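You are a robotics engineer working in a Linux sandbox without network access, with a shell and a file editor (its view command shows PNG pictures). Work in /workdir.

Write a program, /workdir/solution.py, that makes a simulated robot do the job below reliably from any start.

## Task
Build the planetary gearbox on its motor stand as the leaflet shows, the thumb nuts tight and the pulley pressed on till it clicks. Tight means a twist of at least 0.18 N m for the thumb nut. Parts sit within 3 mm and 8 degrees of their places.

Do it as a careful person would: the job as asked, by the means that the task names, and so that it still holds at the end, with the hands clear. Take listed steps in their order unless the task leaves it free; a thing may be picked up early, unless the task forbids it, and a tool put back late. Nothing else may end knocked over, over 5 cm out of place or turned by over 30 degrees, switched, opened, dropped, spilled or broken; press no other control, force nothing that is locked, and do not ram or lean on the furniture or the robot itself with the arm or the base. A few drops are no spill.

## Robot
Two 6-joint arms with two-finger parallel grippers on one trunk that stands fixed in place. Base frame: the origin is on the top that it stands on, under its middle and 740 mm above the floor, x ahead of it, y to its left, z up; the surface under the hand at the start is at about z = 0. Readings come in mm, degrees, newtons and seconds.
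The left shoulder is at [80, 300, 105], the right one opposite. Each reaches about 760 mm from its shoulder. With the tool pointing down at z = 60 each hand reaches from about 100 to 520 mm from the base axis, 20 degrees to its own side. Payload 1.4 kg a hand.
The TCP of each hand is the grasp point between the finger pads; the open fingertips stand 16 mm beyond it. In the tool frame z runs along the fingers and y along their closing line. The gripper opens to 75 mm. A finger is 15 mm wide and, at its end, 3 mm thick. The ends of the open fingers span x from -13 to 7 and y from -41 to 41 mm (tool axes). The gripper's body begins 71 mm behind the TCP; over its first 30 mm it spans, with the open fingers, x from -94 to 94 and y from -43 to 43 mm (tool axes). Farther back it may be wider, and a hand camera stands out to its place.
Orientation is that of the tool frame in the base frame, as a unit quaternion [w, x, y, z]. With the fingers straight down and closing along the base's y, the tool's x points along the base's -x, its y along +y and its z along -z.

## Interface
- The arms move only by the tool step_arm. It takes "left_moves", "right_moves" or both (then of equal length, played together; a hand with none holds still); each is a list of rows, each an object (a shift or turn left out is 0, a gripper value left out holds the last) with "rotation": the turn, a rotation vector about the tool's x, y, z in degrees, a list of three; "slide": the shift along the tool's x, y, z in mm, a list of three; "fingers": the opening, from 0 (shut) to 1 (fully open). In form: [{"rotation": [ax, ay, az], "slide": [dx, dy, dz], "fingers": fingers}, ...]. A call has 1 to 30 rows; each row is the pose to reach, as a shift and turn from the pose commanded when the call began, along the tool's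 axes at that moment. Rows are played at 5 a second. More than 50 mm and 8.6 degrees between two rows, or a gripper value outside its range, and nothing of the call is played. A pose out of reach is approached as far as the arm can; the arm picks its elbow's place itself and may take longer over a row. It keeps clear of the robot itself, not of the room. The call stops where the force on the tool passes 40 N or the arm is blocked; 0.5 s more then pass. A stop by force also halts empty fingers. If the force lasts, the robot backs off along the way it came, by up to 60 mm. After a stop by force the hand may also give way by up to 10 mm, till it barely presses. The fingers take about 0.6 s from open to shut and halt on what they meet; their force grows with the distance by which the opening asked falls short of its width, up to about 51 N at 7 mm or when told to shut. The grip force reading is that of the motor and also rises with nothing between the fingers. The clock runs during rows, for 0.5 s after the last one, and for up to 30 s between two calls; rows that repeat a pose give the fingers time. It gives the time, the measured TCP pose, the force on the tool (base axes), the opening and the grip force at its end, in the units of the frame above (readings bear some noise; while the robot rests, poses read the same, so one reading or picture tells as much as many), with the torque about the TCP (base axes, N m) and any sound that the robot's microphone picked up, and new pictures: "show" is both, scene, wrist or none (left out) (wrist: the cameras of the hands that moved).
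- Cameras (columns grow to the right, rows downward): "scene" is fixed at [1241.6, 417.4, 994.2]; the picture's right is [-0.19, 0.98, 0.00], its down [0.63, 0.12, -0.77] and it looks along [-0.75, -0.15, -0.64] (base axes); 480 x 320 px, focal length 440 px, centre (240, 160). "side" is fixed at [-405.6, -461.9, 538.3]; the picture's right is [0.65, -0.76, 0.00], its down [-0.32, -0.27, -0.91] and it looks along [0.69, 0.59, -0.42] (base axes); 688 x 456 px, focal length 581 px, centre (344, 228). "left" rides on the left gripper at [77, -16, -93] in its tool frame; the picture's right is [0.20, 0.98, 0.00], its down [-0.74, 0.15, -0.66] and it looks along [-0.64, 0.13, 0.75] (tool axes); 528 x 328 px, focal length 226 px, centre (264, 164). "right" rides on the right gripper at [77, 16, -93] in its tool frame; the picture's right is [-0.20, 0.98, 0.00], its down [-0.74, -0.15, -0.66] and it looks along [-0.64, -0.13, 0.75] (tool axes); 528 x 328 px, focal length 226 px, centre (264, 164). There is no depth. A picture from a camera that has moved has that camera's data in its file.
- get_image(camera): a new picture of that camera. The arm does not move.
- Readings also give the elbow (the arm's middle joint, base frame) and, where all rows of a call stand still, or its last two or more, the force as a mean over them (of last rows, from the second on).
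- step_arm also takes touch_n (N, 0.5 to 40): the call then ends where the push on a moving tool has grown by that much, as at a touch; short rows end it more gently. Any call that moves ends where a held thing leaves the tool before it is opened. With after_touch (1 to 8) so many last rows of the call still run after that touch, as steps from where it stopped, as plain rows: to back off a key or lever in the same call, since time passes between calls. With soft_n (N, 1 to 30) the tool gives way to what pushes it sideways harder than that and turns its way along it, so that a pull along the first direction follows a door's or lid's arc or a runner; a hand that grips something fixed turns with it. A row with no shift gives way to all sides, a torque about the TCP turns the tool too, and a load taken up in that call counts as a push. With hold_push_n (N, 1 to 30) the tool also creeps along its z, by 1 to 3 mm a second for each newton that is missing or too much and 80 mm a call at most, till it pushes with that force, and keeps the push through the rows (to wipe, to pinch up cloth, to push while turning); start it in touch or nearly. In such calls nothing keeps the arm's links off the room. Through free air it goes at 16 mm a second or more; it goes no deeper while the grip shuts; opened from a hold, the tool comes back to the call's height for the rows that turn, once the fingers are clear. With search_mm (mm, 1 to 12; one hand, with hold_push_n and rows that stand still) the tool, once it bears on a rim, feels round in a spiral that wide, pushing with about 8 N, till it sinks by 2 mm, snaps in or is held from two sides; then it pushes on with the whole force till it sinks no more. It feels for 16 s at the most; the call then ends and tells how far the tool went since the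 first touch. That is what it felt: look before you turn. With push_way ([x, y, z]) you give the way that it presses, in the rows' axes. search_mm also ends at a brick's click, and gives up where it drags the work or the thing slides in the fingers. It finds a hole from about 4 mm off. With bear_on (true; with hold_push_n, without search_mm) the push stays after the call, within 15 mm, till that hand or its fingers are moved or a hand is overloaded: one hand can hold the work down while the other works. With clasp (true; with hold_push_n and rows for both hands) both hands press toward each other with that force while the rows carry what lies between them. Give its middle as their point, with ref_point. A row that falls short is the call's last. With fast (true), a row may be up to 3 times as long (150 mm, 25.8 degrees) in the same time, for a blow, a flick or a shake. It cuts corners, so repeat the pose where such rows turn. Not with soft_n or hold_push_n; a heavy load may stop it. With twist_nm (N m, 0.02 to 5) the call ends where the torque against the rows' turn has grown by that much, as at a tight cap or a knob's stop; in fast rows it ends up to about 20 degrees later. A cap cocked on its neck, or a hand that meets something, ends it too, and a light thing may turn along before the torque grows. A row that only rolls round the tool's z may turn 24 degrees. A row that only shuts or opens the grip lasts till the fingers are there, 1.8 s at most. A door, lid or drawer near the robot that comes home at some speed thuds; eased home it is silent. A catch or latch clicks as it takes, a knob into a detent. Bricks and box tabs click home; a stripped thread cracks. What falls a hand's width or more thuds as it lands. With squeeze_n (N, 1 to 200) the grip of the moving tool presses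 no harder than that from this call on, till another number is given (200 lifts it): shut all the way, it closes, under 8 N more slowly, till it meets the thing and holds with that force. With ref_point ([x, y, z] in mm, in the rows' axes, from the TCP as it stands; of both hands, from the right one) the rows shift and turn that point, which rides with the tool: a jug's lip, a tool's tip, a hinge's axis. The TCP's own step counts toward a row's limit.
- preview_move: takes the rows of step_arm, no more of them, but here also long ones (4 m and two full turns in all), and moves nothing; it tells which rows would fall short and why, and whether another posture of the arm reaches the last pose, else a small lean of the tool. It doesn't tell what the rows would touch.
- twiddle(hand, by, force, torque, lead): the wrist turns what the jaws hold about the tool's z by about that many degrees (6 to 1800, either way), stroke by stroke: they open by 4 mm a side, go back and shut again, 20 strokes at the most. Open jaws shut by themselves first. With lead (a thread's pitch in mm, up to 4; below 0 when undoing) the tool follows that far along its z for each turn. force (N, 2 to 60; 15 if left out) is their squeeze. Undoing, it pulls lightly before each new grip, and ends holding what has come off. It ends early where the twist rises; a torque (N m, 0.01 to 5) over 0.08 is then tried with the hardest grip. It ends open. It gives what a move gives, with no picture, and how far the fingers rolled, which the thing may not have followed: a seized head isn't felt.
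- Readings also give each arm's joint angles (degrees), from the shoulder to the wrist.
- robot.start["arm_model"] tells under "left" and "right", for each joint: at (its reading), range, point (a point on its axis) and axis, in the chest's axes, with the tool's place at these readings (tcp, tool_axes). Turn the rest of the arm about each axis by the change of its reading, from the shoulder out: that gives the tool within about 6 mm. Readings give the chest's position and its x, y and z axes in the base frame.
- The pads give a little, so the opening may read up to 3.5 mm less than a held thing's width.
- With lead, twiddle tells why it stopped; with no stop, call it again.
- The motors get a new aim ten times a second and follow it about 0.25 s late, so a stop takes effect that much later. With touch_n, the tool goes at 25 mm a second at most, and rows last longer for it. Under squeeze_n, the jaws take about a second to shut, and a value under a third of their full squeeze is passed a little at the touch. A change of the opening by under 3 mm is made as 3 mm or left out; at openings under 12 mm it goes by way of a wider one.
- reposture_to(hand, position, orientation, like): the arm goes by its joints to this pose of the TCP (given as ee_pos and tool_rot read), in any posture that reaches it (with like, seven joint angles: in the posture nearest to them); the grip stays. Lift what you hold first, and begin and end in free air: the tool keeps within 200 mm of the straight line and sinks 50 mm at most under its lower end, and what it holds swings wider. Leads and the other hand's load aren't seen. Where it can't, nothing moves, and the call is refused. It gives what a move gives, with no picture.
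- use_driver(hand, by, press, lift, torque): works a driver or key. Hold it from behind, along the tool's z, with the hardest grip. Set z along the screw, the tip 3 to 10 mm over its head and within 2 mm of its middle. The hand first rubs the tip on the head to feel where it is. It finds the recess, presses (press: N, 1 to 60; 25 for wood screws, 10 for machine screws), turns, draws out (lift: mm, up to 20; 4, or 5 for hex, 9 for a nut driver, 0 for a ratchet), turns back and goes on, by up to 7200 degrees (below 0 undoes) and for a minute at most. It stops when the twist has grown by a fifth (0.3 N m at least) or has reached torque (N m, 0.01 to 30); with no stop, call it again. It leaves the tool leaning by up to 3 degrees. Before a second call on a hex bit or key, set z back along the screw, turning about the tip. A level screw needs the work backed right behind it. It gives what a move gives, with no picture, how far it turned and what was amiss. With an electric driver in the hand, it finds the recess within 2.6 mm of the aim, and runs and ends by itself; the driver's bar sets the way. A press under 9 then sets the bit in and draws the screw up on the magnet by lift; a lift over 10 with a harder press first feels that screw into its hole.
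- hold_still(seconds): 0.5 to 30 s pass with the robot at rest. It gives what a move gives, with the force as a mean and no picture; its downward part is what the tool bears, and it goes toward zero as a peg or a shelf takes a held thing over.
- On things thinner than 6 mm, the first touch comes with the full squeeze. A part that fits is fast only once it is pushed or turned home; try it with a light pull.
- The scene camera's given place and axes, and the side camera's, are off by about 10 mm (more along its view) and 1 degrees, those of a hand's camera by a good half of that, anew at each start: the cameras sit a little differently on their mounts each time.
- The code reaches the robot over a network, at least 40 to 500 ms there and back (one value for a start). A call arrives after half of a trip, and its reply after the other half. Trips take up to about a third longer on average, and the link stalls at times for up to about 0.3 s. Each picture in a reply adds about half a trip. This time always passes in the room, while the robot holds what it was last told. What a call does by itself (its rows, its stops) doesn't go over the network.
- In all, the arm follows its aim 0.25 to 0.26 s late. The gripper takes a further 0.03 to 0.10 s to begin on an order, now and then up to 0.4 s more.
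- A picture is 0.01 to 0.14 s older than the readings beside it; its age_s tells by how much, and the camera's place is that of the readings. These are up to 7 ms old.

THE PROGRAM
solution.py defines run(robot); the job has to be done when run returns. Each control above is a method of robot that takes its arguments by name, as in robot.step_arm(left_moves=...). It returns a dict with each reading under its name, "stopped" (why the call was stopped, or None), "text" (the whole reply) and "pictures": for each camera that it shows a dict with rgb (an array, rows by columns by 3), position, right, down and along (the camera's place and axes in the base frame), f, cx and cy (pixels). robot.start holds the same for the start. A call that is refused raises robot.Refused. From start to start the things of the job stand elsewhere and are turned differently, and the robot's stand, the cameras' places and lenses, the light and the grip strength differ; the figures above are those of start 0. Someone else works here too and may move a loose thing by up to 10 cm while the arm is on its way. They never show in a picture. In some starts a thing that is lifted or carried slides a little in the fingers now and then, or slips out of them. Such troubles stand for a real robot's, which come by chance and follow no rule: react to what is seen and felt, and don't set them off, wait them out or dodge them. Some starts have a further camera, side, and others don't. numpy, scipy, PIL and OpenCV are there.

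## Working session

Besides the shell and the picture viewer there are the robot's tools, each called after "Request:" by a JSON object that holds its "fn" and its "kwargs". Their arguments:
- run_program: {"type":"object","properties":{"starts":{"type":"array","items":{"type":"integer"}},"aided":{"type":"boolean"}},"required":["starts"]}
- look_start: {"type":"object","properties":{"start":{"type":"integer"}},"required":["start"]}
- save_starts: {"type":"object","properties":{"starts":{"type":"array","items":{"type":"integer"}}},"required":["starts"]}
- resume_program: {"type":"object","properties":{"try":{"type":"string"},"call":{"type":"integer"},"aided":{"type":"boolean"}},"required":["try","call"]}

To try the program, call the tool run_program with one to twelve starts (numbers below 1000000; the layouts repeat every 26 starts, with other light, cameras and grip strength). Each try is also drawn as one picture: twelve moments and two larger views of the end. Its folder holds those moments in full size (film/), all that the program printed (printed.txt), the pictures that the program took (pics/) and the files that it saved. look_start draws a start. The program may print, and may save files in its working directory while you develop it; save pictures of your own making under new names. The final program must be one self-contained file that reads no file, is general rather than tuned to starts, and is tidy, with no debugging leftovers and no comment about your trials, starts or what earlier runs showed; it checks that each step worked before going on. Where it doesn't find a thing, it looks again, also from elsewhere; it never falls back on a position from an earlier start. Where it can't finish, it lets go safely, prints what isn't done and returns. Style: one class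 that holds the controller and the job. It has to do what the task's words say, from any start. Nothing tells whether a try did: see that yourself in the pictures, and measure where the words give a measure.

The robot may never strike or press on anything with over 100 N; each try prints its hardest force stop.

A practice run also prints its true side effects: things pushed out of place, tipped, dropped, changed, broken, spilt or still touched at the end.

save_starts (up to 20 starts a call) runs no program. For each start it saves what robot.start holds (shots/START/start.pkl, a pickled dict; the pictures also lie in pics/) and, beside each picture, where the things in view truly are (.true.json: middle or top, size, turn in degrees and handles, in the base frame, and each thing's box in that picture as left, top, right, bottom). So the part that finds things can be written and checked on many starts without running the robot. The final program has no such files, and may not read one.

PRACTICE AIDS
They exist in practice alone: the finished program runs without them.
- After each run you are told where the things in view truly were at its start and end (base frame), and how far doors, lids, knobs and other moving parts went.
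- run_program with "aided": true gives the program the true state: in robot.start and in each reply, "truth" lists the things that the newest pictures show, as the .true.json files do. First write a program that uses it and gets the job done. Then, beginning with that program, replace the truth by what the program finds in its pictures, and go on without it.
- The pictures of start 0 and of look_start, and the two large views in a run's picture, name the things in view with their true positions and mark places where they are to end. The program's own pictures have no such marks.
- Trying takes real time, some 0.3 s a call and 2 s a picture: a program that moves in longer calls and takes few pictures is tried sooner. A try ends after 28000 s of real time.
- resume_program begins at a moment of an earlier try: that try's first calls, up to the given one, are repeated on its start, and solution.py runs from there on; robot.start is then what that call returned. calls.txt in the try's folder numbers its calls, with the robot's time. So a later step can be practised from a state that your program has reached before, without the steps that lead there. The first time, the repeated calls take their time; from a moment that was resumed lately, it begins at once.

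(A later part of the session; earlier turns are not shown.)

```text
  TRUE stand [379.55 103.49] -93.0 carr(-0.0 -0.1 56.0 y59 t0) sun(0.5 -0.5 61.0 y-2 t0) plan(-29.6 0.9 84.0 y-15 t0) plan(14.9 -26.8 61.0 y-13 t0) plan(-29.6 0.9 61.0 y13 t0) ring(0.1 0.8 80.0 y-1 t0) gear(0.2 0.3 75.0 y58 t0) carr(0.2 0.2 79.0 y59 t0) plan(16.1 26.3 84.0 y-14 t0) plan(15.2 25.3 61.0 y-15 t0) plan(14.9 -25.8 84.0 y-14 t0) ring(0.3 0.6 56.0 y-1 t0) outp(1.0 -0.0 98.0 y59 t0) cove(-0.0 0.9 105.0 y0 t0) bear(0.5 0.5 110.0 y0 t0)
== 19 call 838 t=1712 real 8109 cpu 191
   #839 t=1714 step_arm {'head pan, tilt': [3.6, 55.8]}
   #840 t=1718 step_arm {'head pan, tilt': [3.6, 55.8]}
The gearbox is built.
  TRUE stand [379.55 103.49] -93.0 carr(-0.0 -0.1 56.0 y59 t0) sun(0.5 -0.5 61.0 y-2 t0) plan(-29.6 0.9 84.0 y-15 t0) plan(14.9 -26.8 61.0 y-13 t0) plan(-29.6 0.9 61.0 y13 t0) ring(0.1 0.8 80.0 y-1 t0) gear(0.2 0.3 75.0 y58 t0) carr(0.2 0.2 79.0 y59 t0) plan(16.1 26.3 84.0 y-14 t0) plan(15.2 25.3 61.0 y-15 t0) plan(14.9 -25.8 84.0 y-14 t0) ring(0.3 0.6 56.0 y-1 t0) outp(1.0 -0.0 98.0 y59 t0) cove(-0.0 0.9 105.0 y0 t0) bear(0.5 0.5 110.0 y0 t0)
END built 19 real 8344

start 58: the program ran to its end; ended at 1972 s after 808 calls; force stops 0; side effects: none; picture: runs/040_start58/film.png
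truly, at the start (base frame, mm): gearbox motor stand middle [305.0, 167.0, 61.0], turned -40.0 degrees; planet carrier middle [727.0, 402.0, 12.0], turned 87.0 degrees; sun gear middle [170.0, -72.0, 7.0], turned 46.0 degrees; planet gear middle [79.0, -117.0, 7.0], turned -6.0 degrees; planet gear middle [-5.0, 213.0, 7.0], turned -37.0 degrees; planet gear middle [156.0, 88.0, 7.0], turned -30.0 degrees; ring gear middle [603.0, 216.0, 12.0], turned 38.0 degrees; geared carrier plate middle [353.0, 321.0, 12.0], turned 147.0 degrees; planet carrier middle [551.0, 556.0, 12.0], turned 78.0 degrees; planet gear middle [389.0, 90.0, 7.0], turned -118.0 degrees; planet gear middle [127.0, -15.0, 7.0], turned -42.0 degrees; planet gear middle [220.0, 234.0, 7.0], turned -74.0 degrees; ring gear middle [453.0, 262.0, 12.0], turned -134.0 degrees; output plate middle [475.0, 456.0, 18.0], turned 52.0 degrees; gearbox cover middle [317.0, -112.0, 7.0], turned 17.0 degrees; ball bearing middle [190.0, -300.0, 5.0], turned -103.0 degrees
truly, at the end (base frame, mm): gearbox motor stand middle [304.0, 164.0, 61.0], turned -42.0 degrees; planet carrier middle [311.0, 165.0, 91.0], turned 81.0 degrees; sun gear middle [312.0, 157.0, 68.0], turned 84.0 degrees; planet gear middle [282.0, 147.0, 91.0], turned -12.0 degrees; planet gear middle [333.0, 139.0, 91.0], turned 109.0 degrees; planet gear middle [317.0, 187.0, 68.0], turned 44.0 degrees; ring gear middle [307.0, 161.0, 93.0], turned -42.0 degrees; geared carrier plate middle [304.0, 155.0, 87.0], turned -160.0 degrees; planet carrier middle [304.0, 155.0, 68.0], turned -160.0 degrees; planet gear middle [314.0, 187.0, 91.0], turned -30.0 degrees; planet gear middle [334.0, 137.0, 68.0], turned -107.0 degrees; planet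 gear middle [282.0, 147.0, 68.0], turned -134.0 degrees; ring gear middle [310.0, 151.0, 68.0], turned 78.0 degrees; output plate middle [311.0, 165.0, 117.0], turned 82.0 degrees; gearbox cover middle [310.0, 151.0, 111.0], turned 78.0 degrees; ball bearing middle [311.0, 158.0, 114.0], turned 42.0 degrees
1, 26.1] [311.  154.9 132.1]  
    #770 press [-0.7, 0.0, 28.4] [310.7 155.3 128.1]  
    #771 press [-1.0, 0.6, 31.2] [310.8 155.2 127.8]  
    #772 press [-0.3, 0.3, 34.8] [310.9 155.4 127.5]  
   look 265 BAD ['planet 0.30 c1.00 s1 e0.2 x1.2']
    #775 pushed [ 0.33  0.17 -0.28 -0.25  0.45  0.  ] true [ 0.69 -0.24  0.   -0.39]
  TRUE stand [311.8  156.97] 138.0 carr(1.9 0.9 79.0 y-57 t0) sun(-0.1 -0.2 61.0 y6 t0) plan(15.5 27.4 84.0 y-15 t0) plan(-27.8 -0.8 84.0 y-14 t0) plan(16.2 -25.8 61.0 y11 t0) ring(-0.2 0.2 80.0 y0 t0) gear(1.0 0.1 75.0 y-58 t0) carr(1.0 0.1 56.0 y-58 t0) plan(18.5 -23.8 84.0 y-4 t0) plan(-29.9 -0.0 61.0 y10 t0) plan(15.5 27.4 61.0 y13 t0) ring(0.6 0.0 56.0 y0 t0) outp(1.1 0.2 98.0 y-57 t0) cove(0.6 0.0 105.0 y0 t0) bear(1.3 -0.2 110.0 y0 t0)
== 18 call 775 t=1874 real 9658 cpu 199
  grasp pulley left at [-126. -105.] cost 9.0 tilt 28 direct True q [130.  44.  70.  68. 118. -82.]
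    width 38.2 inhand [-0.42 -0.01  1.    0.01  0.55 -0.09]
    #791 line up [ 0.51  0.26 16.91  0.31  0.75  0.22] 
    #793 line up [ 0.62  0.51 16.8   0.13  0.73  0.25] 
    #795 line up [-0.29 -0.22 17.54  0.2   0.11 -0.38] 
    #796 sink 9.5 [-0.23  0.92  9.85 -0.03  0.12 -0.17] 
    #797 sink 6.0 [ 0.04  0.93  4.22  0.55 -0.08 -0.26] 
    #799 press [-0.3, 2.5, 15.3] [306.4 142.3 138.6]  
   #800 t=1956 step_arm {'heard': 'snap'}
    #800 press [-1.3, 3.3, 21.3] [305.9 140.6 136.4]  
    #802 seen [-0.25  1.23 -0.59  0.33  0.63  0.15] 
    #806 free [-0.08  1.16 -0.16  0.39  1.16  0.55] 
  TRUE stand [311.8  156.97] 138.0 carr(1.9 0.9 79.0 y-57 t0) sun(-0.1 -0.2 61.0 y6 t0) plan(15.5 27.4 84.0 y-15 t0) plan(-27.8 -0.8 84.0 y-14 t0) plan(16.2 -25.8 61.0 y11 t0) ring(-0.2 0.2 80.0 y0 t0) gear(1.0 0.1 75.0 y-58 t0) carr(1.0 0.1 56.0 y-58 t0) plan(18.5 -23.8 84.0 y-3 t0) plan(-29.9 -0.0 61.0 y10 t0) plan(15.5 27.4 61.0 y13 t0) ring(0.6 0.0 56.0 y0 t0) outp(1.8 0.8 98.0 y-56 t0) cove(0.6 0.0 105.0 y0 t0) bear(1.3 -0.2 110.0 y0 t0)
== 19 call 806 t=1965 real 10006 cpu 219
The gearbox is built.
  TRUE stand [311.8  156.97] 138.0 carr(1.9 0.9 79.0 y-57 t0) sun(-0.1 -0.2 61.0 y6 t0) plan(15.5 27.4 84.0 y-15 t0) plan(-27.8 -0.8 84.0 y-14 t0) plan(16.2 -25.8 61.0 y11 t0) ring(-0.2 0.2 80.0 y0 t0) gear(1.0 0.1 75.0 y-58 t0) carr(1.0 0.1 56.0 y-58 t0) plan(18.5 -23.8 84.0 y-3 t0) plan(-29.9 -0.0 61.0 y10 t0) plan(15.5 27.4 61.0 y13 t0) ring(0.6 0.0 56.0 y0 t0) outp(1.8 0.8 98.0 y-56 t0) cove(0.6 0.0 105.0 y0 t0) bear(1.3 -0.2 110.0 y0 t0)
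END built 19 real 10261

start 59: the program ran to its end; ended at 2094 s after 897 calls; force stops 0; side effects: none; picture: runs/040_start59/film.png
truly, at the start (base frame, mm): gearbox motor stand middle [439.0, 138.0, 61.0], turned -172.0 degrees; planet carrier middle [148.0, 398.0, 12.0], turned 59.0 degrees; sun gear middle [478.0, -360.0, 7.0], turned -115.0 degrees; planet gear middle [229.0, -189.0, 7.0], turned 40.0 degrees; planet gear middle [290.0, 105.0, 7.0], turned -155.0 degrees; planet gear middle [251.0, -400.0, 7.0], turned 86.0 degrees; ring gear middle [429.0, 336.0, 12.0], turned -93.0 degrees; geared carrier plate middle [140.0, 524.0, 12.0], turned 108.0 degrees; planet carrier middle [350.0, 461.0, 12.0], turned 89.0 degrees; planet gear middle [208.0, 110.0, 7.0], turned -177.0 degrees; planet gear middle [284.0, -300.0, 7.0], turned -21.0 degrees; planet gear middle [415.0, -129.0, 7.0], turned -114.0 degrees; ring gear middle [291.0, 276.0, 12.0], turned -90.0 degrees; output plate middle [454.0, 472.0, 18.0], turned -106.0 degrees; gearbox cover middle [543.0, -43.0, 7.0], turned -40.0 degrees; ball bearing middle [153.0, 5.0, 5.0], turned -28.0 degrees
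truly, at the end (base frame, mm): gearbox motor stand middle [439.0, 146.0, 61.0], turned 178.0 degrees; planet carrier middle [431.0, 139.0, 68.0], turned -62.0 degrees; planet gear middle [444.0, 171.0, 68.0], turned -1.0 degrees; planet gear middle [442.0, 119.0, 68.0], turned 177.0 degrees; planet gear middle [444.0, 171.0, 91.0], turned -123.0 degrees; ring gear middle [435.0, 145.0, 93.0], turned 178.0 degrees; geared carrier plate middle [432.0, 139.0, 87.0], turned -62.0 degrees; planet carrier middle [432.0, 153.0, 91.0], turned 58.0 degrees; planet gear middle [398.0, 147.0, 68.0], turned -63.0 degrees; planet gear middle [442.0, 120.0, 91.0], turned -32.0 degrees; planet gear middle [398.0, 147.0, 91.0], turned 28.0 degrees; ring gear middle [425.0, 152.0, 68.0], turned -62.0 degrees; output plate middle [421.0, 147.0, 117.0], turned 178.0 degrees; gearbox cover middle [424.0, 141.0, 111.0], turned 58.0 degrees; ball bearing middle [428.0, 146.0, 115.0], turned 11.0 degrees; thumb nut middle [401.0, 197.0, 117.0], turned -97.0 degrees
.2]  
    #860 press [-1.2, 0.6, 23.6] [430.5 142.4 132.4]  
    #861 press [-1.7, 0.4, 28.2] [430.3 142.  127.1]  
    #862 press [-0.3, 0.2, 32.1] [430.4 142.  126.8]  
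    #863 press [0.7, -0.8, 35.4] [430.6 142.  126.3]  
    #866 pushed [ 0.04  0.07  0.28 -0.26 -0.02  0.  ] true [ 0.74 -0.02  0.    0.18]
  TRUE stand [428.51 146.37] -2.0 carr(-0.0 -0.7 56.0 y60 t0) sun(-0.5 -0.4 61.0 y-0 t0) plan(15.6 25.2 61.0 y-14 t0) plan(15.4 -25.8 61.0 y15 t0) plan(14.6 26.2 84.0 y15 t0) ring(0.0 -1.1 80.0 y0 t0) gear(0.1 -0.7 75.0 y59 t0) carr(-0.5 0.3 79.0 y-60 t0) plan(-29.5 -0.4 61.0 y14 t0) plan(14.4 -25.9 84.0 y-14 t0) plan(-29.5 -0.4 84.0 y-15 t0) ring(-0.5 -0.1 56.0 y0 t0) outp(-1.0 0.3 98.0 y-60 t0) cove(-1.1 0.1 105.0 y-0 t0) bear(-0.5 0.6 110.0 y-0 t0)
== 18 call 866 t=2021 real 7875 cpu 196
  grasp pulley left at [ 119. -161.] cost 3.5 tilt 15 direct True q [73. 53. 50. 79. 76. 71.]
    width 37.8 inhand [ 1.14  0.29  0.11  0.17 -0.18 -0.13]
    #880 line up [ 0.35 -1.09 16.12  0.09 -0.21  0.28] 
    #882 line up [-0.61  1.38 17.88  0.28  0.15 -0.22] 
    #884 line up [ 0.56 -0.81 18.07  0.    0.05 -0.04] 
    #885 sink 10.0 [ 0.33  0.3  11.23 -0.13  0.06  0.14] 
    #886 sink 6.0 [ 0.48 -0.03  4.87  0.12 -0.02  0.1 ] 
    #888 press [-1.2, -0.2, 15.4] [423.7 144.6 135.1]  
   #889 t=2078 step_arm {'heard': 'snap'}
    #889 press [-2.2, 0.7, 22.2] [423.3 145.6 131.9]  
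    #891 seen [ 0.52  0.39 -0.94 -0.05 -0.24 -0.31] 
    #895 free [ 0.59 -0.42 -0.29  0.21 -0.21 -0.17] 
  TRUE stand [428.51 146.37] -2.0 carr(-1.0 -0.8 56.0 y60 t0) sun(0.5 -0.3 61.0 y-0 t0) plan(14.6 25.2 61.0 y-14 t0) plan(14.4 -26.9 61.0 y14 t0) plan(14.6 25.2 84.0 y14 t0) ring(0.0 -1.1 80.0 y0 t0) gear(-0.0 -0.7 75.0 y60 t0) carr(-0.5 0.3 79.0 y-60 t0) plan(-30.5 -0.4 61.0 y14 t0) plan(14.4 -25.9 84.0 y15 t0) plan(-30.5 -0.4 84.0 y-15 t0) ring(-0.5 -0.1 56.0 y0 t0) outp(-0.0 0.4 98.0 y-60 t1) cove(-1.1 0.1 105.0 y-0 t0) bear(-0.5 -0.4 110.0 y-0 t1)
== 19 call 895 t=2086 real 8200 cpu 202
The gearbox is built.
  TRUE stand [428.51 146.37] -2.0 carr(-1.0 -0.8 56.0 y60 t0) sun(0.5 -0.3 61.0 y-0 t0) plan(14.6 25.2 61.0 y-14 t0) plan(14.4 -26.9 61.0 y14 t0) plan(14.6 25.2 84.0 y14 t0) ring(0.0 -1.1 80.0 y0 t0) gear(-0.0 -0.7 75.0 y60 t0) carr(-0.5 0.3 79.0 y-60 t0) plan(-30.5 -0.4 61.0 y14 t0) plan(14.4 -25.9 84.0 y15 t0) plan(-30.5 -0.4 84.0 y-15 t0) ring(-0.5 -0.1 56.0 y0 t0) outp(-0.0 0.4 98.0 y-60 t1) cove(-1.1 0.1 105.0 y-0 t0) bear(-0.5 -0.4 110.0 y-0 t1)
END built 19 real 8437

start 62: the program ran to its end; ended at 1740 s after 897 calls; force stops 0; side effects: none; picture: runs/040_start62/film.png
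truly, at the start (base frame, mm): gearbox motor stand middle [374.0, 117.0, 61.0], turned -85.0 degrees; planet carrier middle [378.0, 426.0, 12.0], turned -95.0 degrees; sun gear middle [413.0, -256.0, 7.0], turned 69.0 degrees; planet gear middle [256.0, 123.0, 7.0], turned 1.0 degrees; planet gear middle [266.0, -132.0, 7.0], turned -1.0 degrees; planet gear middle [348.0, -279.0, 7.0], turned 63.0 degrees; ring gear middle [397.0, 289.0, 12.0], turned -111.0 degrees; geared carrier plate middle [270.0, 625.0, 12.0], turned 90.0 degrees; planet carrier middle [428.0, 541.0, 12.0], turned -58.0 degrees; planet gear middle [173.0, -10.0, 7.0], turned 95.0 degrees; planet gear middle [122.0, 140.0, 7.0], turned -161.0 degrees; planet gear middle [266.0, 25.0, 7.0], turned -160.0 degrees; ring gear middle [205.0, 351.0, 12.0], turned 120.0 degrees; output plate middle [268.0, 489.0, 18.0], turned 87.0 degrees; gearbox cover middle [480.0, -93.0, 7.0], turned 87.0 degrees; ball bearing middle [349.0, -144.0, 5.0], turned 156.0 degrees
truly, at the end (base frame, mm): gearbox motor stand middle [367.0, 118.0, 61.0], turned -94.0 degrees; planet carrier middle [365.0, 100.0, 91.0], turned -94.0 degrees; sun gear middle [366.0, 108.0, 68.0], turned 143.0 degrees; planet gear middle [363.0, 79.0, 68.0], turned -63.0 degrees; planet gear middle [341.0, 125.0, 91.0], turned 86.0 degrees; planet gear middle [364.0, 78.0, 91.0], turned 118.0 degrees; ring gear middle [367.0, 114.0, 93.0], turned -94.0 degrees; geared carrier plate middle [372.0, 111.0, 87.0], turned 24.0 degrees; planet carrier middle [365.0, 101.0, 68.0], turned -95.0 degrees; planet gear middle [393.0, 121.0, 68.0], turned -153.0 degrees; planet gear middle [341.0, 125.0, 68.0], turned -151.0 degrees; planet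 gear middle [393.0, 121.0, 91.0], turned -64.0 degrees; ring gear middle [360.0, 105.0, 68.0], turned 26.0 degrees; output plate middle [372.0, 111.0, 116.0], turned 27.0 degrees; gearbox cover middle [371.0, 105.0, 111.0], turned 146.0 degrees; ball bearing middle [366.0, 108.0, 114.0], turned -137.0 degrees
[1.7, -1.4, 32.6] [373.6 116.5 130.9]  
    #860 press [-2.8, 1.6, 33.8] [373.6 116.8 130.9]  
    #861 press [-1.9, 0.8, 37.8] [373.4 116.8 130.9]  
   look 311 BAD ['planet 0.27 c1.00 s4 e0.2 x1.3']
    #864 pushed [-0.02  0.01  0.07 -0.13 -0.14  0.  ] true [-0.31 -0.68  0.   -1.26]
  TRUE stand [366.27 107.53] 86.0 carr(0.9 0.7 79.0 y59 t0) sun(0.5 0.3 61.0 y-3 t0) plan(-28.7 1.3 61.0 y-14 t0) plan(15.7 26.4 84.0 y-14 t0) plan(-29.6 0.2 84.0 y-14 t0) ring(0.0 -0.3 80.0 y0 t0) gear(0.4 0.1 75.0 y58 t0) carr(0.9 0.7 56.0 y59 t0) plan(15.3 -25.7 61.0 y-14 t0) plan(15.7 26.4 61.0 y-12 t0) plan(15.4 -26.7 84.0 y14 t0) ring(0.3 0.4 56.0 y0 t0) outp(0.3 0.1 98.0 y59 t0) cove(1.1 0.7 105.0 y0 t0) bear(0.5 0.3 110.0 y0 t0)
== 18 call 864 t=1665 real 7685 cpu 189
  grasp pulley right at [ 410. -373.] cost 7.0 tilt 30 direct True q [-12.   4. 123.  21.  86. -13.]
    width 38.0 inhand [ 1.33 -0.22  0.21 -0.14 -0.01  0.08]
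    #879 line up [-0.55  1.52 15.15 -0.21  0.39  0.17] 
    #881 line up [-0.44 -1.27 18.48  0.04  0.19 -0.07] 
    #883 line up [-0.    0.12 18.3  -0.01  0.11  0.46] 
    #884 sink 10.0 [ 3.34  0.08 15.01 -0.04 -1.46  0.25] 
    #885 wriggle [-0.35  0.49 15.66 -0.03 -0.18 -0.54] 
    #886 wriggle [ 0.11 -0.44  9.62 -0.52  0.46 -0.53] 
    #887 sink 6.0 [ 0.24  0.67  4.41 -0.04 -0.13  0.13] 
   #889 t=1727 step_arm {'heard': 'snap'}
    #889 press [3.1, 4.0, 19.5] [358.6 108.6 141.6]  
    #891 seen [ 0.65  0.01 -0.32 -0.13 -0.44  0.11] 
    #895 free [ 0.74  0.01 -0.4  -0.2  -0.74  0.28] 
  TRUE stand [366.27 107.53] 86.0 carr(-0.1 0.7 79.0 y-60 t0) sun(0.5 0.3 61.0 y-3 t0) plan(-28.7 1.3 61.0 y-14 t0) plan(15.7 26.4 84.0 y-15 t0) plan(-29.6 0.2 84.0 y-13 t0) ring(0.0 -0.3 80.0 y0 t0) gear(0.3 1.1 75.0 y58 t0) carr(0.9 0.7 56.0 y59 t0) plan(15.3 -25.7 61.0 y-14 t0) plan(15.7 26.4 61.0 y-12 t0) plan(15.3 -25.7 84.0 y-15 t0) ring(0.3 0.4 56.0 y0 t0) outp(0.0 1.0 98.0 y-59 t0) cove(1.1 0.7 105.0 y0 t0) bear(0.5 0.3 110.0 y0 t0)
== 19 call 895 t=1734 real 8317 cpu 193
The gearbox is built.
  TRUE stand [366.27 107.53] 86.0 carr(-0.1 0.7 79.0 y-60 t0) sun(0.5 0.3 61.0 y-3 t0) plan(-28.7 1.3 61.0 y-14 t0) plan(15.7 26.4 84.0 y-15 t0) plan(-29.6 0.2 84.0 y-13 t0) ring(0.0 -0.3 80.0 y0 t0) gear(0.3 1.1 75.0 y58 t0) carr(0.9 0.7 56.0 y59 t0) plan(15.3 -25.7 61.0 y-14 t0) plan(15.7 26.4 61.0 y-12 t0) plan(15.3 -25.7 84.0 y-15 t0) ring(0.3 0.4 56.0 y0 t0) outp(0.0 1.0 98.0 y-59 t0) cove(1.1 0.7 105.0 y0 t0) bear(0.5 0.3 110.0 y0 t0)
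END built 19 real 8552

start 64: the program ran to its end; ended at 1620 s after 821 calls; force stops 0; side effects: none; picture: runs/040_start64/film.png
truly, at the start (base frame, mm): gearbox motor stand middle [323.0, 227.0, 61.0], turned 172.0 degrees; planet carrier middle [370.0, 748.0, 12.0], turned -161.0 degrees; sun gear middle [528.0, 56.0, 7.0], turned 91.0 degrees; planet gear middle [380.0, -67.0, 7.0], turned 76.0 degrees; planet gear middle [170.0, -183.0, 7.0], turned -50.0 degrees; planet gear middle [515.0, -149.0, 7.0], turned 168.0 degrees; ring gear middle [432.0, 438.0, 12.0], turned 89.0 degrees; geared carrier plate middle [137.0, 580.0, 12.0], turned -113.0 degrees; planet carrier middle [437.0, 608.0, 12.0], turned 119.0 degrees; planet gear middle [538.0, 124.0, 7.0], turned 70.0 degrees; planet gear middle [303.0, 96.0, 7.0], turned -21.0 degrees; planet gear middle [230.0, 56.0, 7.0], turned 3.0 degrees; ring gear middle [237.0, 422.0, 12.0], turned -172.0 degrees; output plate middle [289.0, 576.0, 18.0], turned 105.0 degrees; gearbox cover middle [416.0, 58.0, 7.0], turned -72.0 degrees; ball bearing middle [200.0, -40.0, 5.0], turned -66.0 degrees
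truly, at the end (base frame, mm): gearbox motor stand middle [305.0, 225.0, 61.0], turned 159.0 degrees; planet carrier middle [301.0, 234.0, 91.0], turned 41.0 degrees; sun gear middle [295.0, 229.0, 68.0], turned 106.0 degrees; planet gear middle [267.0, 239.0, 68.0], turned 5.0 degrees; planet gear middle [301.0, 200.0, 91.0], turned -22.0 degrees; planet gear middle [318.0, 249.0, 91.0], turned -141.0 degrees; ring gear middle [290.0, 225.0, 68.0], turned 39.0 degrees; geared carrier plate middle [289.0, 232.0, 87.0], turned 160.0 degrees; planet carrier middle [301.0, 234.0, 68.0], turned 40.0 degrees; planet gear middle [267.0, 239.0, 91.0], turned -171.0 degrees; planet gear middle [318.0, 248.0, 68.0], turned 123.0 degrees; planet gear middle [301.0, 200.0, 68.0], turned -85.0 degrees; ring gear middle [291.0, 225.0, 93.0], turned 39.0 degrees; output plate middle [301.0, 234.0, 116.0], turned 41.0 degrees; gearbox cover middle [294.0, 236.0, 111.0], turned -81.0 degrees; ball bearing middle [295.0, 229.0, 114.0], turned -65.0 degrees
t=1582 step_arm {'head pan, tilt': [29.9, 52.8]}
   #801 t=1584 step_arm {'head pan, tilt': [29.9, 52.8]}
   #803 t=1589 step_arm {'head pan, tilt': [29.9, 52.8]}
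   look 273 BAD ['planet 0.28 c1.00 s0 e0.2 x1.2']
    #804 line up [ 1.15 -0.53 17.07  0.52 -0.31  0.35] 
   #805 t=1593 step_arm {'head pan, tilt': [29.9, 52.8]}
    #806 line up [-1.75 -0.01 18.14 -0.16  0.35 -0.24] 
   #807 t=1597 step_arm {'head pan, tilt': [29.9, 52.8]}
    #808 line up [ 0.   -0.73 19.12 -0.11  0.    0.17] 
   #809 t=1601 step_arm {'head pan, tilt': [29.9, 52.8]}
    #809 sink 10.0 [ 0.44  0.52 10.12 -0.05 -0.13  0.17] 
   #810 t=1604 step_arm {'head pan, tilt': [29.9, 52.8]}
    #810 sink 6.0 [-0.15  0.8   5.43  0.39  0.07  0.1 ] 
   #811 t=1605 step_arm {'head pan, tilt': [29.9, 52.8]}
   #812 t=1607 step_arm {'head pan, tilt': [29.9, 52.8]}
    #812 press [0.6, 1.6, 18.4] [293.7 232.5 139.5]  
   #813 t=1608 step_arm {'head pan, tilt': [29.9, 52.8], 'heard': 'snap'}
    #813 press [1.3, -0.4, 21.5] [292.9 233.4 134.7]  
   #814 t=1609 step_arm {'head pan, tilt': [29.9, 52.8]}
   look 276 BAD ['planet 0.28 c1.00 s1 e0.2 x1.3']
    #815 seen [ 0.18  0.75 -0.58  0.43 -0.01  0.45] 
   #816 t=1610 step_arm {'head pan, tilt': [29.9, 52.8]}
   #817 t=1611 step_arm {'head pan, tilt': [29.9, 52.8]}
   #818 t=1614 step_arm {'head pan, tilt': [29.9, 52.8]}
    #819 free [ 0.14  0.47 -0.21  0.7  -0.16  0.29] 
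  TRUE stand [295.2  228.76] -21.0 carr(0.0 0.3 79.0 y-58 t0) sun(-0.3 0.2 61.0 y7 t0) plan(-30.0 -0.5 61.0 y11 t0) plan(15.7 -24.8 84.0 y14 t0) plan(14.0 27.1 84.0 y-15 t0) ring(-0.3 0.3 56.0 y0 t0) gear(0.6 0.9 75.0 y-59 t0) carr(-0.1 0.4 56.0 y-59 t0) plan(-30.0 -0.5 84.0 y-15 t0) plan(14.4 26.1 61.0 y9 t0) plan(15.7 -24.8 61.0 y11 t0) ring(0.7 0.6 80.0 y0 t0) outp(0.0 0.3 98.0 y-58 t0) cove(-0.5 0.7 105.0 y0 t0) bear(-0.3 0.2 110.0 y0 t0)
== 19 call 819 t=1614 real 6820 cpu 181
   #820 t=1619 step_arm {'head pan, tilt': [29.9, 52.8]}
   #821 t=1620 step_arm {'head pan, tilt': [29.9, 52.8]}
The gearbox is built.
  TRUE stand [295.2  228.76] -21.0 carr(0.0 0.3 79.0 y-58 t0) sun(-0.3 0.2 61.0 y7 t0) plan(-30.0 -0.5 61.0 y11 t0) plan(15.7 -24.8 84.0 y14 t0) plan(14.0 27.1 84.0 y-15 t0) ring(-0.3 0.3 56.0 y0 t0) gear(0.6 0.9 75.0 y-59 t0) carr(-0.1 0.4 56.0 y-59 t0) plan(-30.0 -0.5 84.0 y-15 t0) plan(14.4 26.1 61.0 y9 t0) plan(15.7 -24.8 61.0 y11 t0) ring(0.7 0.6 80.0 y0 t0) outp(0.0 0.3 98.0 y-58 t0) cove(-0.5 0.7 105.0 y0 t0) bear(-0.3 0.2 110.0 y0 t0)
END built 19 real 7040

start 65: the program ran to its end; ended at 1913 s after 867 calls; force stops 0; side effects: none; picture: runs/040_start65/film.png
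truly, at the start (base frame, mm): gearbox motor stand middle [314.0, 146.0, 61.0], turned -66.0 degrees; planet carrier middle [567.0, 312.0, 12.0], turned -118.0 degrees; sun gear middle [229.0, -87.0, 7.0], turned 152.0 degrees; planet gear middle [216.0, 235.0, 7.0], turned 87.0 degrees; planet gear middle [129.0, -19.0, 7.0], turned -37.0 degrees; planet gear middle [192.0, 7.0, 7.0], turned 32.0 degrees; ring gear middle [509.0, 196.0, 12.0], turned -130.0 degrees; geared carrier plate middle [436.0, 487.0, 12.0], turned -63.0 degrees; planet carrier middle [684.0, 365.0, 12.0], turned 94.0 degrees; planet gear middle [114.0, -150.0, 7.0], turned -174.0 degrees; planet gear middle [49.0, 110.0, 7.0], turned -129.0 degrees; planet gear middle [-52.0, -179.0, 7.0], turned -91.0 degrees; ring gear middle [278.0, 364.0, 12.0], turned -162.0 degrees; output plate middle [599.0, 445.0, 18.0], turned 24.0 degrees; gearbox cover middle [378.0, -93.0, 7.0], turned 45.0 degrees; ball bearing middle [171.0, -326.0, 5.0], turned 30.0 degrees
truly, at the end (base frame, mm): gearbox motor stand middle [313.0, 145.0, 61.0], turned -66.0 degrees; planet carrier middle [310.0, 136.0, 68.0], turned 175.0 degrees; sun gear middle [318.0, 135.0, 68.0], turned 179.0 degrees; planet gear middle [335.0, 159.0, 91.0], turned -6.0 degrees; planet gear middle [335.0, 160.0, 68.0], turned -7.0 degrees; ring gear middle [315.0, 141.0, 93.0], turned -65.0 degrees; planet carrier middle [310.0, 136.0, 91.0], turned 175.0 degrees; planet gear middle [287.0, 138.0, 91.0], turned 175.0 degrees; planet gear middle [288.0, 138.0, 68.0], turned 51.0 degrees; planet gear middle [330.0, 108.0, 91.0], turned -156.0 degrees; ring gear middle [324.0, 135.0, 68.0], turned 174.0 degrees; output plate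 middle [320.0, 128.0, 116.0], turned -65.0 degrees; gearbox cover middle [314.0, 130.0, 111.0], turned 55.0 degrees; ball bearing middle [317.0, 135.0, 114.0], turned 155.0 degrees; thumb nut middle [294.0, 188.0, 117.0], turned 178.0 degrees; thumb nut middle [284.0, 88.0, 117.0], turned 170.0 degrees
26.2 84.0 y15 t0) plan(15.3 -26.2 61.0 y14 t0) ring(-0.5 -0.3 80.0 y1 t0) gear(-0.1 -0.2 75.0 y-59 t0) carr(-0.0 -0.2 79.0 y-58 t0) plan(13.8 27.0 84.0 y-14 t0) plan(14.3 25.7 61.0 y12 t0) plan(-30.2 -0.5 84.0 y-14 t0) ring(0.1 -0.4 56.0 y-0 t0) outp(-0.8 -0.1 98.0 y-58 t0) cove(-0.3 -0.4 105.0 y1 t0) bear(-0.3 0.4 110.0 y-0 t0)
== 18 call 830 t=1826 real 7694 cpu 204
  grasp pulley right at [ -75. -118.] cost 9.0 tilt 30 direct True q [131. -27. 147.  31.  98.   8.]
    width 38.8 inhand [-0.81  1.75  0.7   0.5   0.12 -0.02]
   look 301 BAD ['planet 0.29 c1.00 s0 e0.2 x1.3']
   look 302 BAD ['planet 0.16 c1.00 s0 e0.2 x1.4']
    #845 line up [-1.25 -2.65 16.94 -0.36 -0.08  0.34] 
   look 303 BAD ['planet 0.24 c1.00 s1 e0.2 x1.4']
    #847 line up [-1.3  -0.23 14.69  0.09 -0.08  0.35] 
   look 304 BAD ['planet 0.09 c1.00 s0 e0.2 x1.4']
    #849 line up [ 1.45  0.13 17.83  0.17  0.24 -0.25] 
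   look 305 BAD ['planet 0.20 c1.00 s1 e0.2 x1.4']
    #851 line up [-2.13 -0.5  17.45  0.11  0.    0.24] 
    #853 line up [-0.27  0.23 17.38  0.03  0.1  -0.14] 
    #854 sink 9.4 [-3.49  1.49 14.67  0.98  0.6   0.04] 
    #855 wriggle [-0.65 -0.03  7.69 -0.57 -0.44 -0.47] 
    #856 sink 6.0 [-1.07 -0.02  8.91  0.07  0.17  0.14] 
    #858 press [0.6, 1.1, 17.8] [316.1 125.7 134.8]  
   #859 t=1899 step_arm {'heard': 'snap'}
    #859 press [-1.1, -1.4, 23.3] [315.6 123.9 129.3]  
    #861 seen [-0.84  0.56 -0.68  0.09 -0.05  0.29] 
    #865 free [-0.84  0.46 -0.74  0.43  0.16  0.2 ] 
  TRUE stand [317.27 135.41] 114.0 carr(-0.1 -0.2 56.0 y-59 t0) sun(-0.7 -0.5 61.0 y5 t0) plan(-29.3 -0.9 61.0 y14 t0) plan(14.3 -25.8 84.0 y15 t0) plan(15.3 -26.2 61.0 y14 t0) ring(-0.5 -0.3 80.0 y1 t0) gear(-0.1 -0.2 75.0 y-59 t0) carr(-0.1 -0.2 79.0 y-59 t0) plan(14.7 26.6 84.0 y-14 t0) plan(14.3 25.7 61.0 y12 t0) plan(-30.2 -0.5 84.0 y-15 t0) ring(0.1 -0.4 56.0 y-0 t0) outp(-0.4 0.7 98.0 y-59 t0) cove(-0.3 -0.4 105.0 y1 t0) bear(-0.3 0.4 110.0 y-0 t0)
== 19 call 865 t=1907 real 8114 cpu 210
The gearbox is built.
  TRUE stand [317.27 135.41] 114.0 carr(-0.1 -0.2 56.0 y-59 t0) sun(-0.7 -0.5 61.0 y5 t0) plan(-29.3 -0.9 61.0 y14 t0) plan(14.3 -25.8 84.0 y15 t0) plan(15.3 -26.2 61.0 y14 t0) ring(-0.5 -0.3 80.0 y1 t0) gear(-0.1 -0.2 75.0 y-59 t0) carr(-0.1 -0.2 79.0 y-59 t0) plan(14.7 26.6 84.0 y-14 t0) plan(14.3 25.7 61.0 y12 t0) plan(-30.2 -0.5 84.0 y-15 t0) ring(0.1 -0.4 56.0 y-0 t0) outp(-0.4 0.7 98.0 y-59 t0) cove(-0.3 -0.4 105.0 y1 t0) bear(-0.3 0.4 110.0 y-0 t0)
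END built 19 real 8369

start 67: the program ran to its end; ended at 1750 s after 825 calls; force stops 0; side effects: none; picture: runs/040_start67/film.png
truly, at the start (base frame, mm): gearbox motor stand middle [356.0, 224.0, 61.0], turned -76.0 degrees; planet carrier middle [288.0, 541.0, 12.0], turned -74.0 degrees; sun gear middle [407.0, -189.0, 7.0], turned -77.0 degrees; planet gear middle [214.0, 321.0, 7.0], turned 12.0 degrees; planet gear middle [324.0, 10.0, 7.0], turned -46.0 degrees; planet gear middle [88.0, -58.0, 7.0], turned -36.0 degrees; ring gear middle [449.0, 385.0, 12.0], turned -90.0 degrees; geared carrier plate middle [223.0, 177.0, 12.0], turned 174.0 degrees; planet carrier middle [384.0, 680.0, 12.0], turned -152.0 degrees; planet gear middle [251.0, -239.0, 7.0], turned -81.0 degrees; planet gear middle [491.0, 233.0, 7.0], turned -78.0 degrees; planet gear middle [322.0, -239.0, 7.0], turned -123.0 degrees; ring gear middle [109.0, 507.0, 12.0], turned 111.0 degrees; output plate middle [494.0, 577.0, 18.0], turned 82.0 degrees; gearbox cover middle [480.0, 18.0, 7.0], turned -155.0 degrees; ball bearing middle [54.0, 77.0, 5.0], turned 32.0 degrees
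truly, at the end (base frame, mm): gearbox motor stand middle [334.0, 224.0, 61.0], turned -81.0 degrees; planet carrier middle [337.0, 206.0, 68.0], turned -79.0 degrees; sun gear middle [336.0, 213.0, 68.0], turned 106.0 degrees; planet gear middle [358.0, 233.0, 68.0], turned -54.0 degrees; planet gear middle [307.0, 223.0, 68.0], turned -84.0 degrees; planet gear middle [341.0, 184.0, 68.0], turned -23.0 degrees; ring gear middle [335.0, 220.0, 68.0], turned -81.0 degrees; geared carrier plate middle [328.0, 215.0, 87.0], turned 161.0 degrees; planet carrier middle [328.0, 216.0, 91.0], turned 160.0 degrees; planet gear middle [307.0, 224.0, 91.0], turned 38.0 degrees; planet gear middle [341.0, 183.0, 91.0], turned 159.0 degrees; planet gear middle [359.0, 233.0, 91.0], turned -52.0 degrees; ring gear middle [331.0, 209.0, 93.0], turned 39.0 degrees; output plate middle [341.0, 218.0, 116.0], turned 40.0 degrees; gearbox cover middle [334.0, 219.0, 111.0], turned -81.0 degrees; ball bearing middle [335.0, 213.0, 114.0], turned 145.0 degrees
 -0.3 61.0 y7 t0) plan(15.6 -25.1 61.0 y12 t0) plan(13.7 26.8 61.0 y12 t0) plan(-30.1 -0.7 61.0 y13 t0) ring(-0.1 -0.4 56.0 y0 t0) gear(-1.0 0.7 75.0 y-58 t0) carr(-0.3 -0.4 79.0 y-59 t0) plan(14.7 26.7 84.0 y13 t0) plan(-31.1 -0.5 84.0 y15 t0) plan(14.5 -25.9 84.0 y14 t0) ring(-0.6 -0.3 80.0 y0 t0) outp(-0.4 0.5 98.0 y-59 t0) cove(-0.9 0.8 105.0 y0 t0) bear(-0.5 0.7 110.0 y0 t0)
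== 18 call 779 t=1658 real 7261 cpu 179
  grasp pulley right at [ 373. -306.] cost 8.9 tilt 10 direct False q [ -1.  11. 112.  48.  88. -19.]
    width 38.6 inhand [-0.2  -0.13  0.38  0.2  -0.15 -0.01]
  grasp pulley left at [142.   8.] cost 1.7 tilt 10 direct True q [ 72.   9. 114.  50.  92.  29.]
    width 38.7 inhand [ 0.29  0.04 -0.77  0.11  0.    0.33]
   look 275 BAD ['planet 0.26 c1.00 s1 e0.4 x1.2', 'planet 0.27 c1.00 s0 e0.2 x1.1']
   look 276 BAD ['planet 0.27 c1.00 s2 e0.4 x1.3', 'planet 0.25 c1.00 s0 e0.2 x1.2']
    #812 line up [-0.39 -0.01 18.49  0.11 -0.12 -0.19] 
    #813 sink 10.0 [ 0.34  0.02 10.63 -0.11 -0.05 -0.07] 
    #814 sink 6.0 [ 0.48 -1.17  6.81 -0.   -0.05  0.15] 
    #816 press [0.6, -0.3, 17.0] [333.2 214.6 136.6]  
   #817 t=1739 step_arm {'heard': 'snap'}
    #817 press [1.6, 0.8, 23.9] [331.7 214.2 133.9]  
   look 277 BAD ['planet 0.23 c1.00 s1 e0.3 x1.4', 'planet 0.28 c1.00 s0 e0.2 x1.3']
    #819 seen [ 0.25 -0.49 -0.34  0.15 -0.2   0.15] 
   look 278 BAD ['planet 0.29 c1.00 s1 e0.4 x1.2', 'planet 0.27 c1.00 s1 e0.2 x1.1']
    #823 free [ 0.43  0.11 -0.25  0.28 -0.09  0.07] 
  TRUE stand [335.64 213.63] 99.0 carr(-0.3 0.1 56.0 y-58 t0) sun(-0.7 -0.3 61.0 y7 t0) plan(15.6 -25.1 61.0 y12 t0) plan(13.7 26.8 61.0 y12 t0) plan(-30.1 -0.7 61.0 y13 t0) ring(-0.1 -0.4 56.0 y0 t0) gear(-1.0 0.7 75.0 y-58 t0) carr(-0.1 0.6 79.0 y-59 t0) plan(14.7 26.7 84.0 y14 t0) plan(-31.1 -0.5 84.0 y15 t0) plan(15.5 -26.1 84.0 y14 t0) ring(-0.6 -0.3 80.0 y0 t0) outp(-0.4 0.5 98.0 y-59 t0) cove(-0.9 0.8 105.0 y0 t0) bear(-0.5 0.7 110.0 y0 t0)
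== 19 call 823 t=1746 real 7510 cpu 184
The gearbox is built.
  TRUE stand [335.64 213.63] 99.0 carr(-0.3 0.1 56.0 y-58 t0) sun(-0.7 -0.3 61.0 y7 t0) plan(15.6 -25.1 61.0 y12 t0) plan(13.7 26.8 61.0 y12 t0) plan(-30.1 -0.7 61.0 y13 t0) ring(-0.1 -0.4 56.0 y0 t0) gear(-1.0 0.7 75.0 y-58 t0) carr(-0.1 0.6 79.0 y-59 t0) plan(14.7 26.7 84.0 y14 t0) plan(-31.1 -0.5 84.0 y15 t0) plan(15.5 -26.1 84.0 y14 t0) ring(-0.6 -0.3 80.0 y0 t0) outp(-0.4 0.5 98.0 y-59 t0) cove(-0.9 0.8 105.0 y0 t0) bear(-0.5 0.7 110.0 y0 t0)
END built 19 real 7734

start 69: the program ran to its end; ended at 1567 s after 774 calls; force stops 0; side effects: none; picture: runs/040_start69/film.png
truly, at the start (base frame, mm): gearbox motor stand middle [217.0, 284.0, 61.0], turned -1.0 degrees; planet carrier middle [207.0, 690.0, 12.0], turned -112.0 degrees; sun gear middle [189.0, 10.0, 7.0], turned -168.0 degrees; planet gear middle [86.0, -18.0, 7.0], turned -36.0 degrees; planet gear middle [270.0, 49.0, 7.0], turned -38.0 degrees; planet gear middle [149.0, -224.0, 7.0], turned 20.0 degrees; ring gear middle [416.0, 438.0, 12.0], turned 173.0 degrees; geared carrier plate middle [71.0, 573.0, 12.0], turned 76.0 degrees; planet carrier middle [330.0, 604.0, 12.0], turned 124.0 degrees; planet gear middle [346.0, 223.0, 7.0], turned -19.0 degrees; planet gear middle [218.0, 174.0, 7.0], turned 24.0 degrees; planet gear middle [156.0, 76.0, 7.0], turned 98.0 degrees; ring gear middle [209.0, 446.0, 12.0], turned -115.0 degrees; output plate middle [102.0, 708.0, 18.0], turned -147.0 degrees; gearbox cover middle [405.0, 68.0, 7.0], turned -87.0 degrees; ball bearing middle [466.0, 223.0, 5.0], turned 79.0 degrees
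truly, at the end (base frame, mm): gearbox motor stand middle [227.0, 286.0, 61.0], turned -11.0 degrees; planet carrier middle [232.0, 277.0, 91.0], turned -130.0 degrees; sun gear middle [238.0, 284.0, 68.0], turned 106.0 degrees; planet gear middle [218.0, 260.0, 91.0], turned -161.0 degrees; planet gear middle [218.0, 260.0, 68.0], turned 80.0 degrees; planet gear middle [227.0, 311.0, 91.0], turned -42.0 degrees; ring gear middle [240.0, 278.0, 68.0], turned 109.0 degrees; geared carrier plate middle [244.0, 282.0, 87.0], turned -9.0 degrees; planet carrier middle [234.0, 290.0, 68.0], turned 112.0 degrees; planet gear middle [225.0, 311.0, 68.0], turned -85.0 degrees; planet gear middle [267.0, 279.0, 68.0], turned 83.0 degrees; planet gear middle [267.0, 278.0, 91.0], turned 109.0 degrees; ring gear middle [241.0, 288.0, 93.0], turned -131.0 degrees; output plate middle [232.0, 277.0, 116.0], turned -130.0 degrees; gearbox cover middle [242.0, 288.0, 111.0], turned -131.0 degrees; ball bearing middle [238.0, 283.0, 114.0], turned 93.0 degrees
   #738 press [0.3, 1.8, 27.3] [238.  284.1 130.3]  
    #739 press [-1.0, 0.7, 31.5] [238.2 284.1 130.1]  
    #740 press [-0.2, 0.5, 34.7] [238.2 284.3 130. ]  
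   look 263 BAD ['planet 0.10 c1.00 s0 e0.4 x1.3', 'planet 0.04 c1.00 s0 e0.2 x1.2']
    #743 pushed [-0.12 -0.14  0.03  0.28 -0.06  0.  ] true [ 0.26 -0.11  0.    1.25]
  TRUE stand [237.31 284.  ] 169.0 carr(-0.6 0.1 79.0 y-59 t0) sun(-0.7 -0.1 61.0 y-3 t0) plan(14.6 26.3 84.0 y-15 t0) plan(14.4 27.2 61.0 y-14 t0) plan(15.5 -25.5 84.0 y14 t0) ring(-0.5 -0.3 56.0 y0 t0) gear(0.5 0.9 75.0 y-58 t0) carr(0.3 1.0 56.0 y-57 t0) plan(17.2 -24.2 61.0 y1 t0) plan(-30.1 -0.8 61.0 y-11 t0) plan(-30.3 0.2 84.0 y15 t0) ring(0.4 1.0 80.0 y0 t0) outp(-0.6 0.1 98.0 y-59 t0) cove(-0.6 0.8 105.0 y0 t0) bear(-0.9 0.8 110.0 y0 t0)
== 18 call 743 t=1505 real 8471 cpu 179
  grasp pulley left at [ 184. -110.] cost 1.8 tilt 0 direct True q [67. 36. 74. 65. 87. 78.]
    width 38.3 inhand [-0.06  0.24  1.65  0.13 -0.08 -0.52]
    #757 line up [ 1.07 -0.65 17.3   0.2  -0.17 -0.29] 
    #759 line up [ 0.76 -0.61 17.43  0.19  0.11 -0.06] 
    #761 line up [-0.24  0.41 18.35  0.08  0.09 -0.42] 
    #762 sink 10.0 [-0.35  0.12  8.55  0.3  -0.05  0.14] 
    #763 sink 6.0 [-0.26 -0.03  5.19  0.4   0.17  0.13] 
    #765 press [0.5, 0.1, 15.9] [237.1 284.  137.2]  
   #766 t=1555 step_arm {'heard': 'snap'}
    #766 press [1.3, -2.9, 22.0] [236.3 285.3 134.2]  
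    #768 seen [-0.02  0.34 -0.61  0.24 -0.15  0.11] 
    #772 free [-0.06  0.24 -0.5  -0.03  0.2   0.58] 
  TRUE stand [237.31 284.  ] 169.0 carr(0.2 1.3 79.0 y-59 t0) sun(-0.7 -0.1 61.0 y-3 t0) plan(14.4 27.2 84.0 y-15 t0) plan(14.4 27.2 61.0 y-14 t0) plan(15.3 -24.5 84.0 y14 t0) ring(-0.5 -0.3 56.0 y0 t0) gear(0.5 0.9 75.0 y-58 t0) carr(0.3 1.0 56.0 y-57 t0) plan(17.2 -24.2 61.0 y1 t0) plan(-30.1 -0.8 61.0 y-11 t0) plan(-30.3 0.2 84.0 y15 t0) ring(0.4 1.0 80.0 y0 t0) outp(0.2 1.3 98.0 y-59 t0) cove(-0.6 0.8 105.0 y0 t0) bear(-0.9 0.8 110.0 y0 t0)
== 19 call 772 t=1561 real 8787 cpu 183
The gearbox is built.
  TRUE stand [237.31 284.  ] 169.0 carr(0.2 1.3 79.0 y-59 t0) sun(-0.7 -0.1 61.0 y-3 t0) plan(14.4 27.2 84.0 y-15 t0) plan(14.4 27.2 61.0 y-14 t0) plan(15.3 -24.5 84.0 y14 t0) ring(-0.5 -0.3 56.0 y0 t0) gear(0.5 0.9 75.0 y-58 t0) carr(0.3 1.0 56.0 y-57 t0) plan(17.2 -24.2 61.0 y1 t0) plan(-30.1 -0.8 61.0 y-11 t0) plan(-30.3 0.2 84.0 y15 t0) ring(0.4 1.0 80.0 y0 t0) outp(0.2 1.3 98.0 y-59 t0) cove(-0.6 0.8 105.0 y0 t0) bear(-0.9 0.8 110.0 y0 t0)
END built 19 real 9001
```

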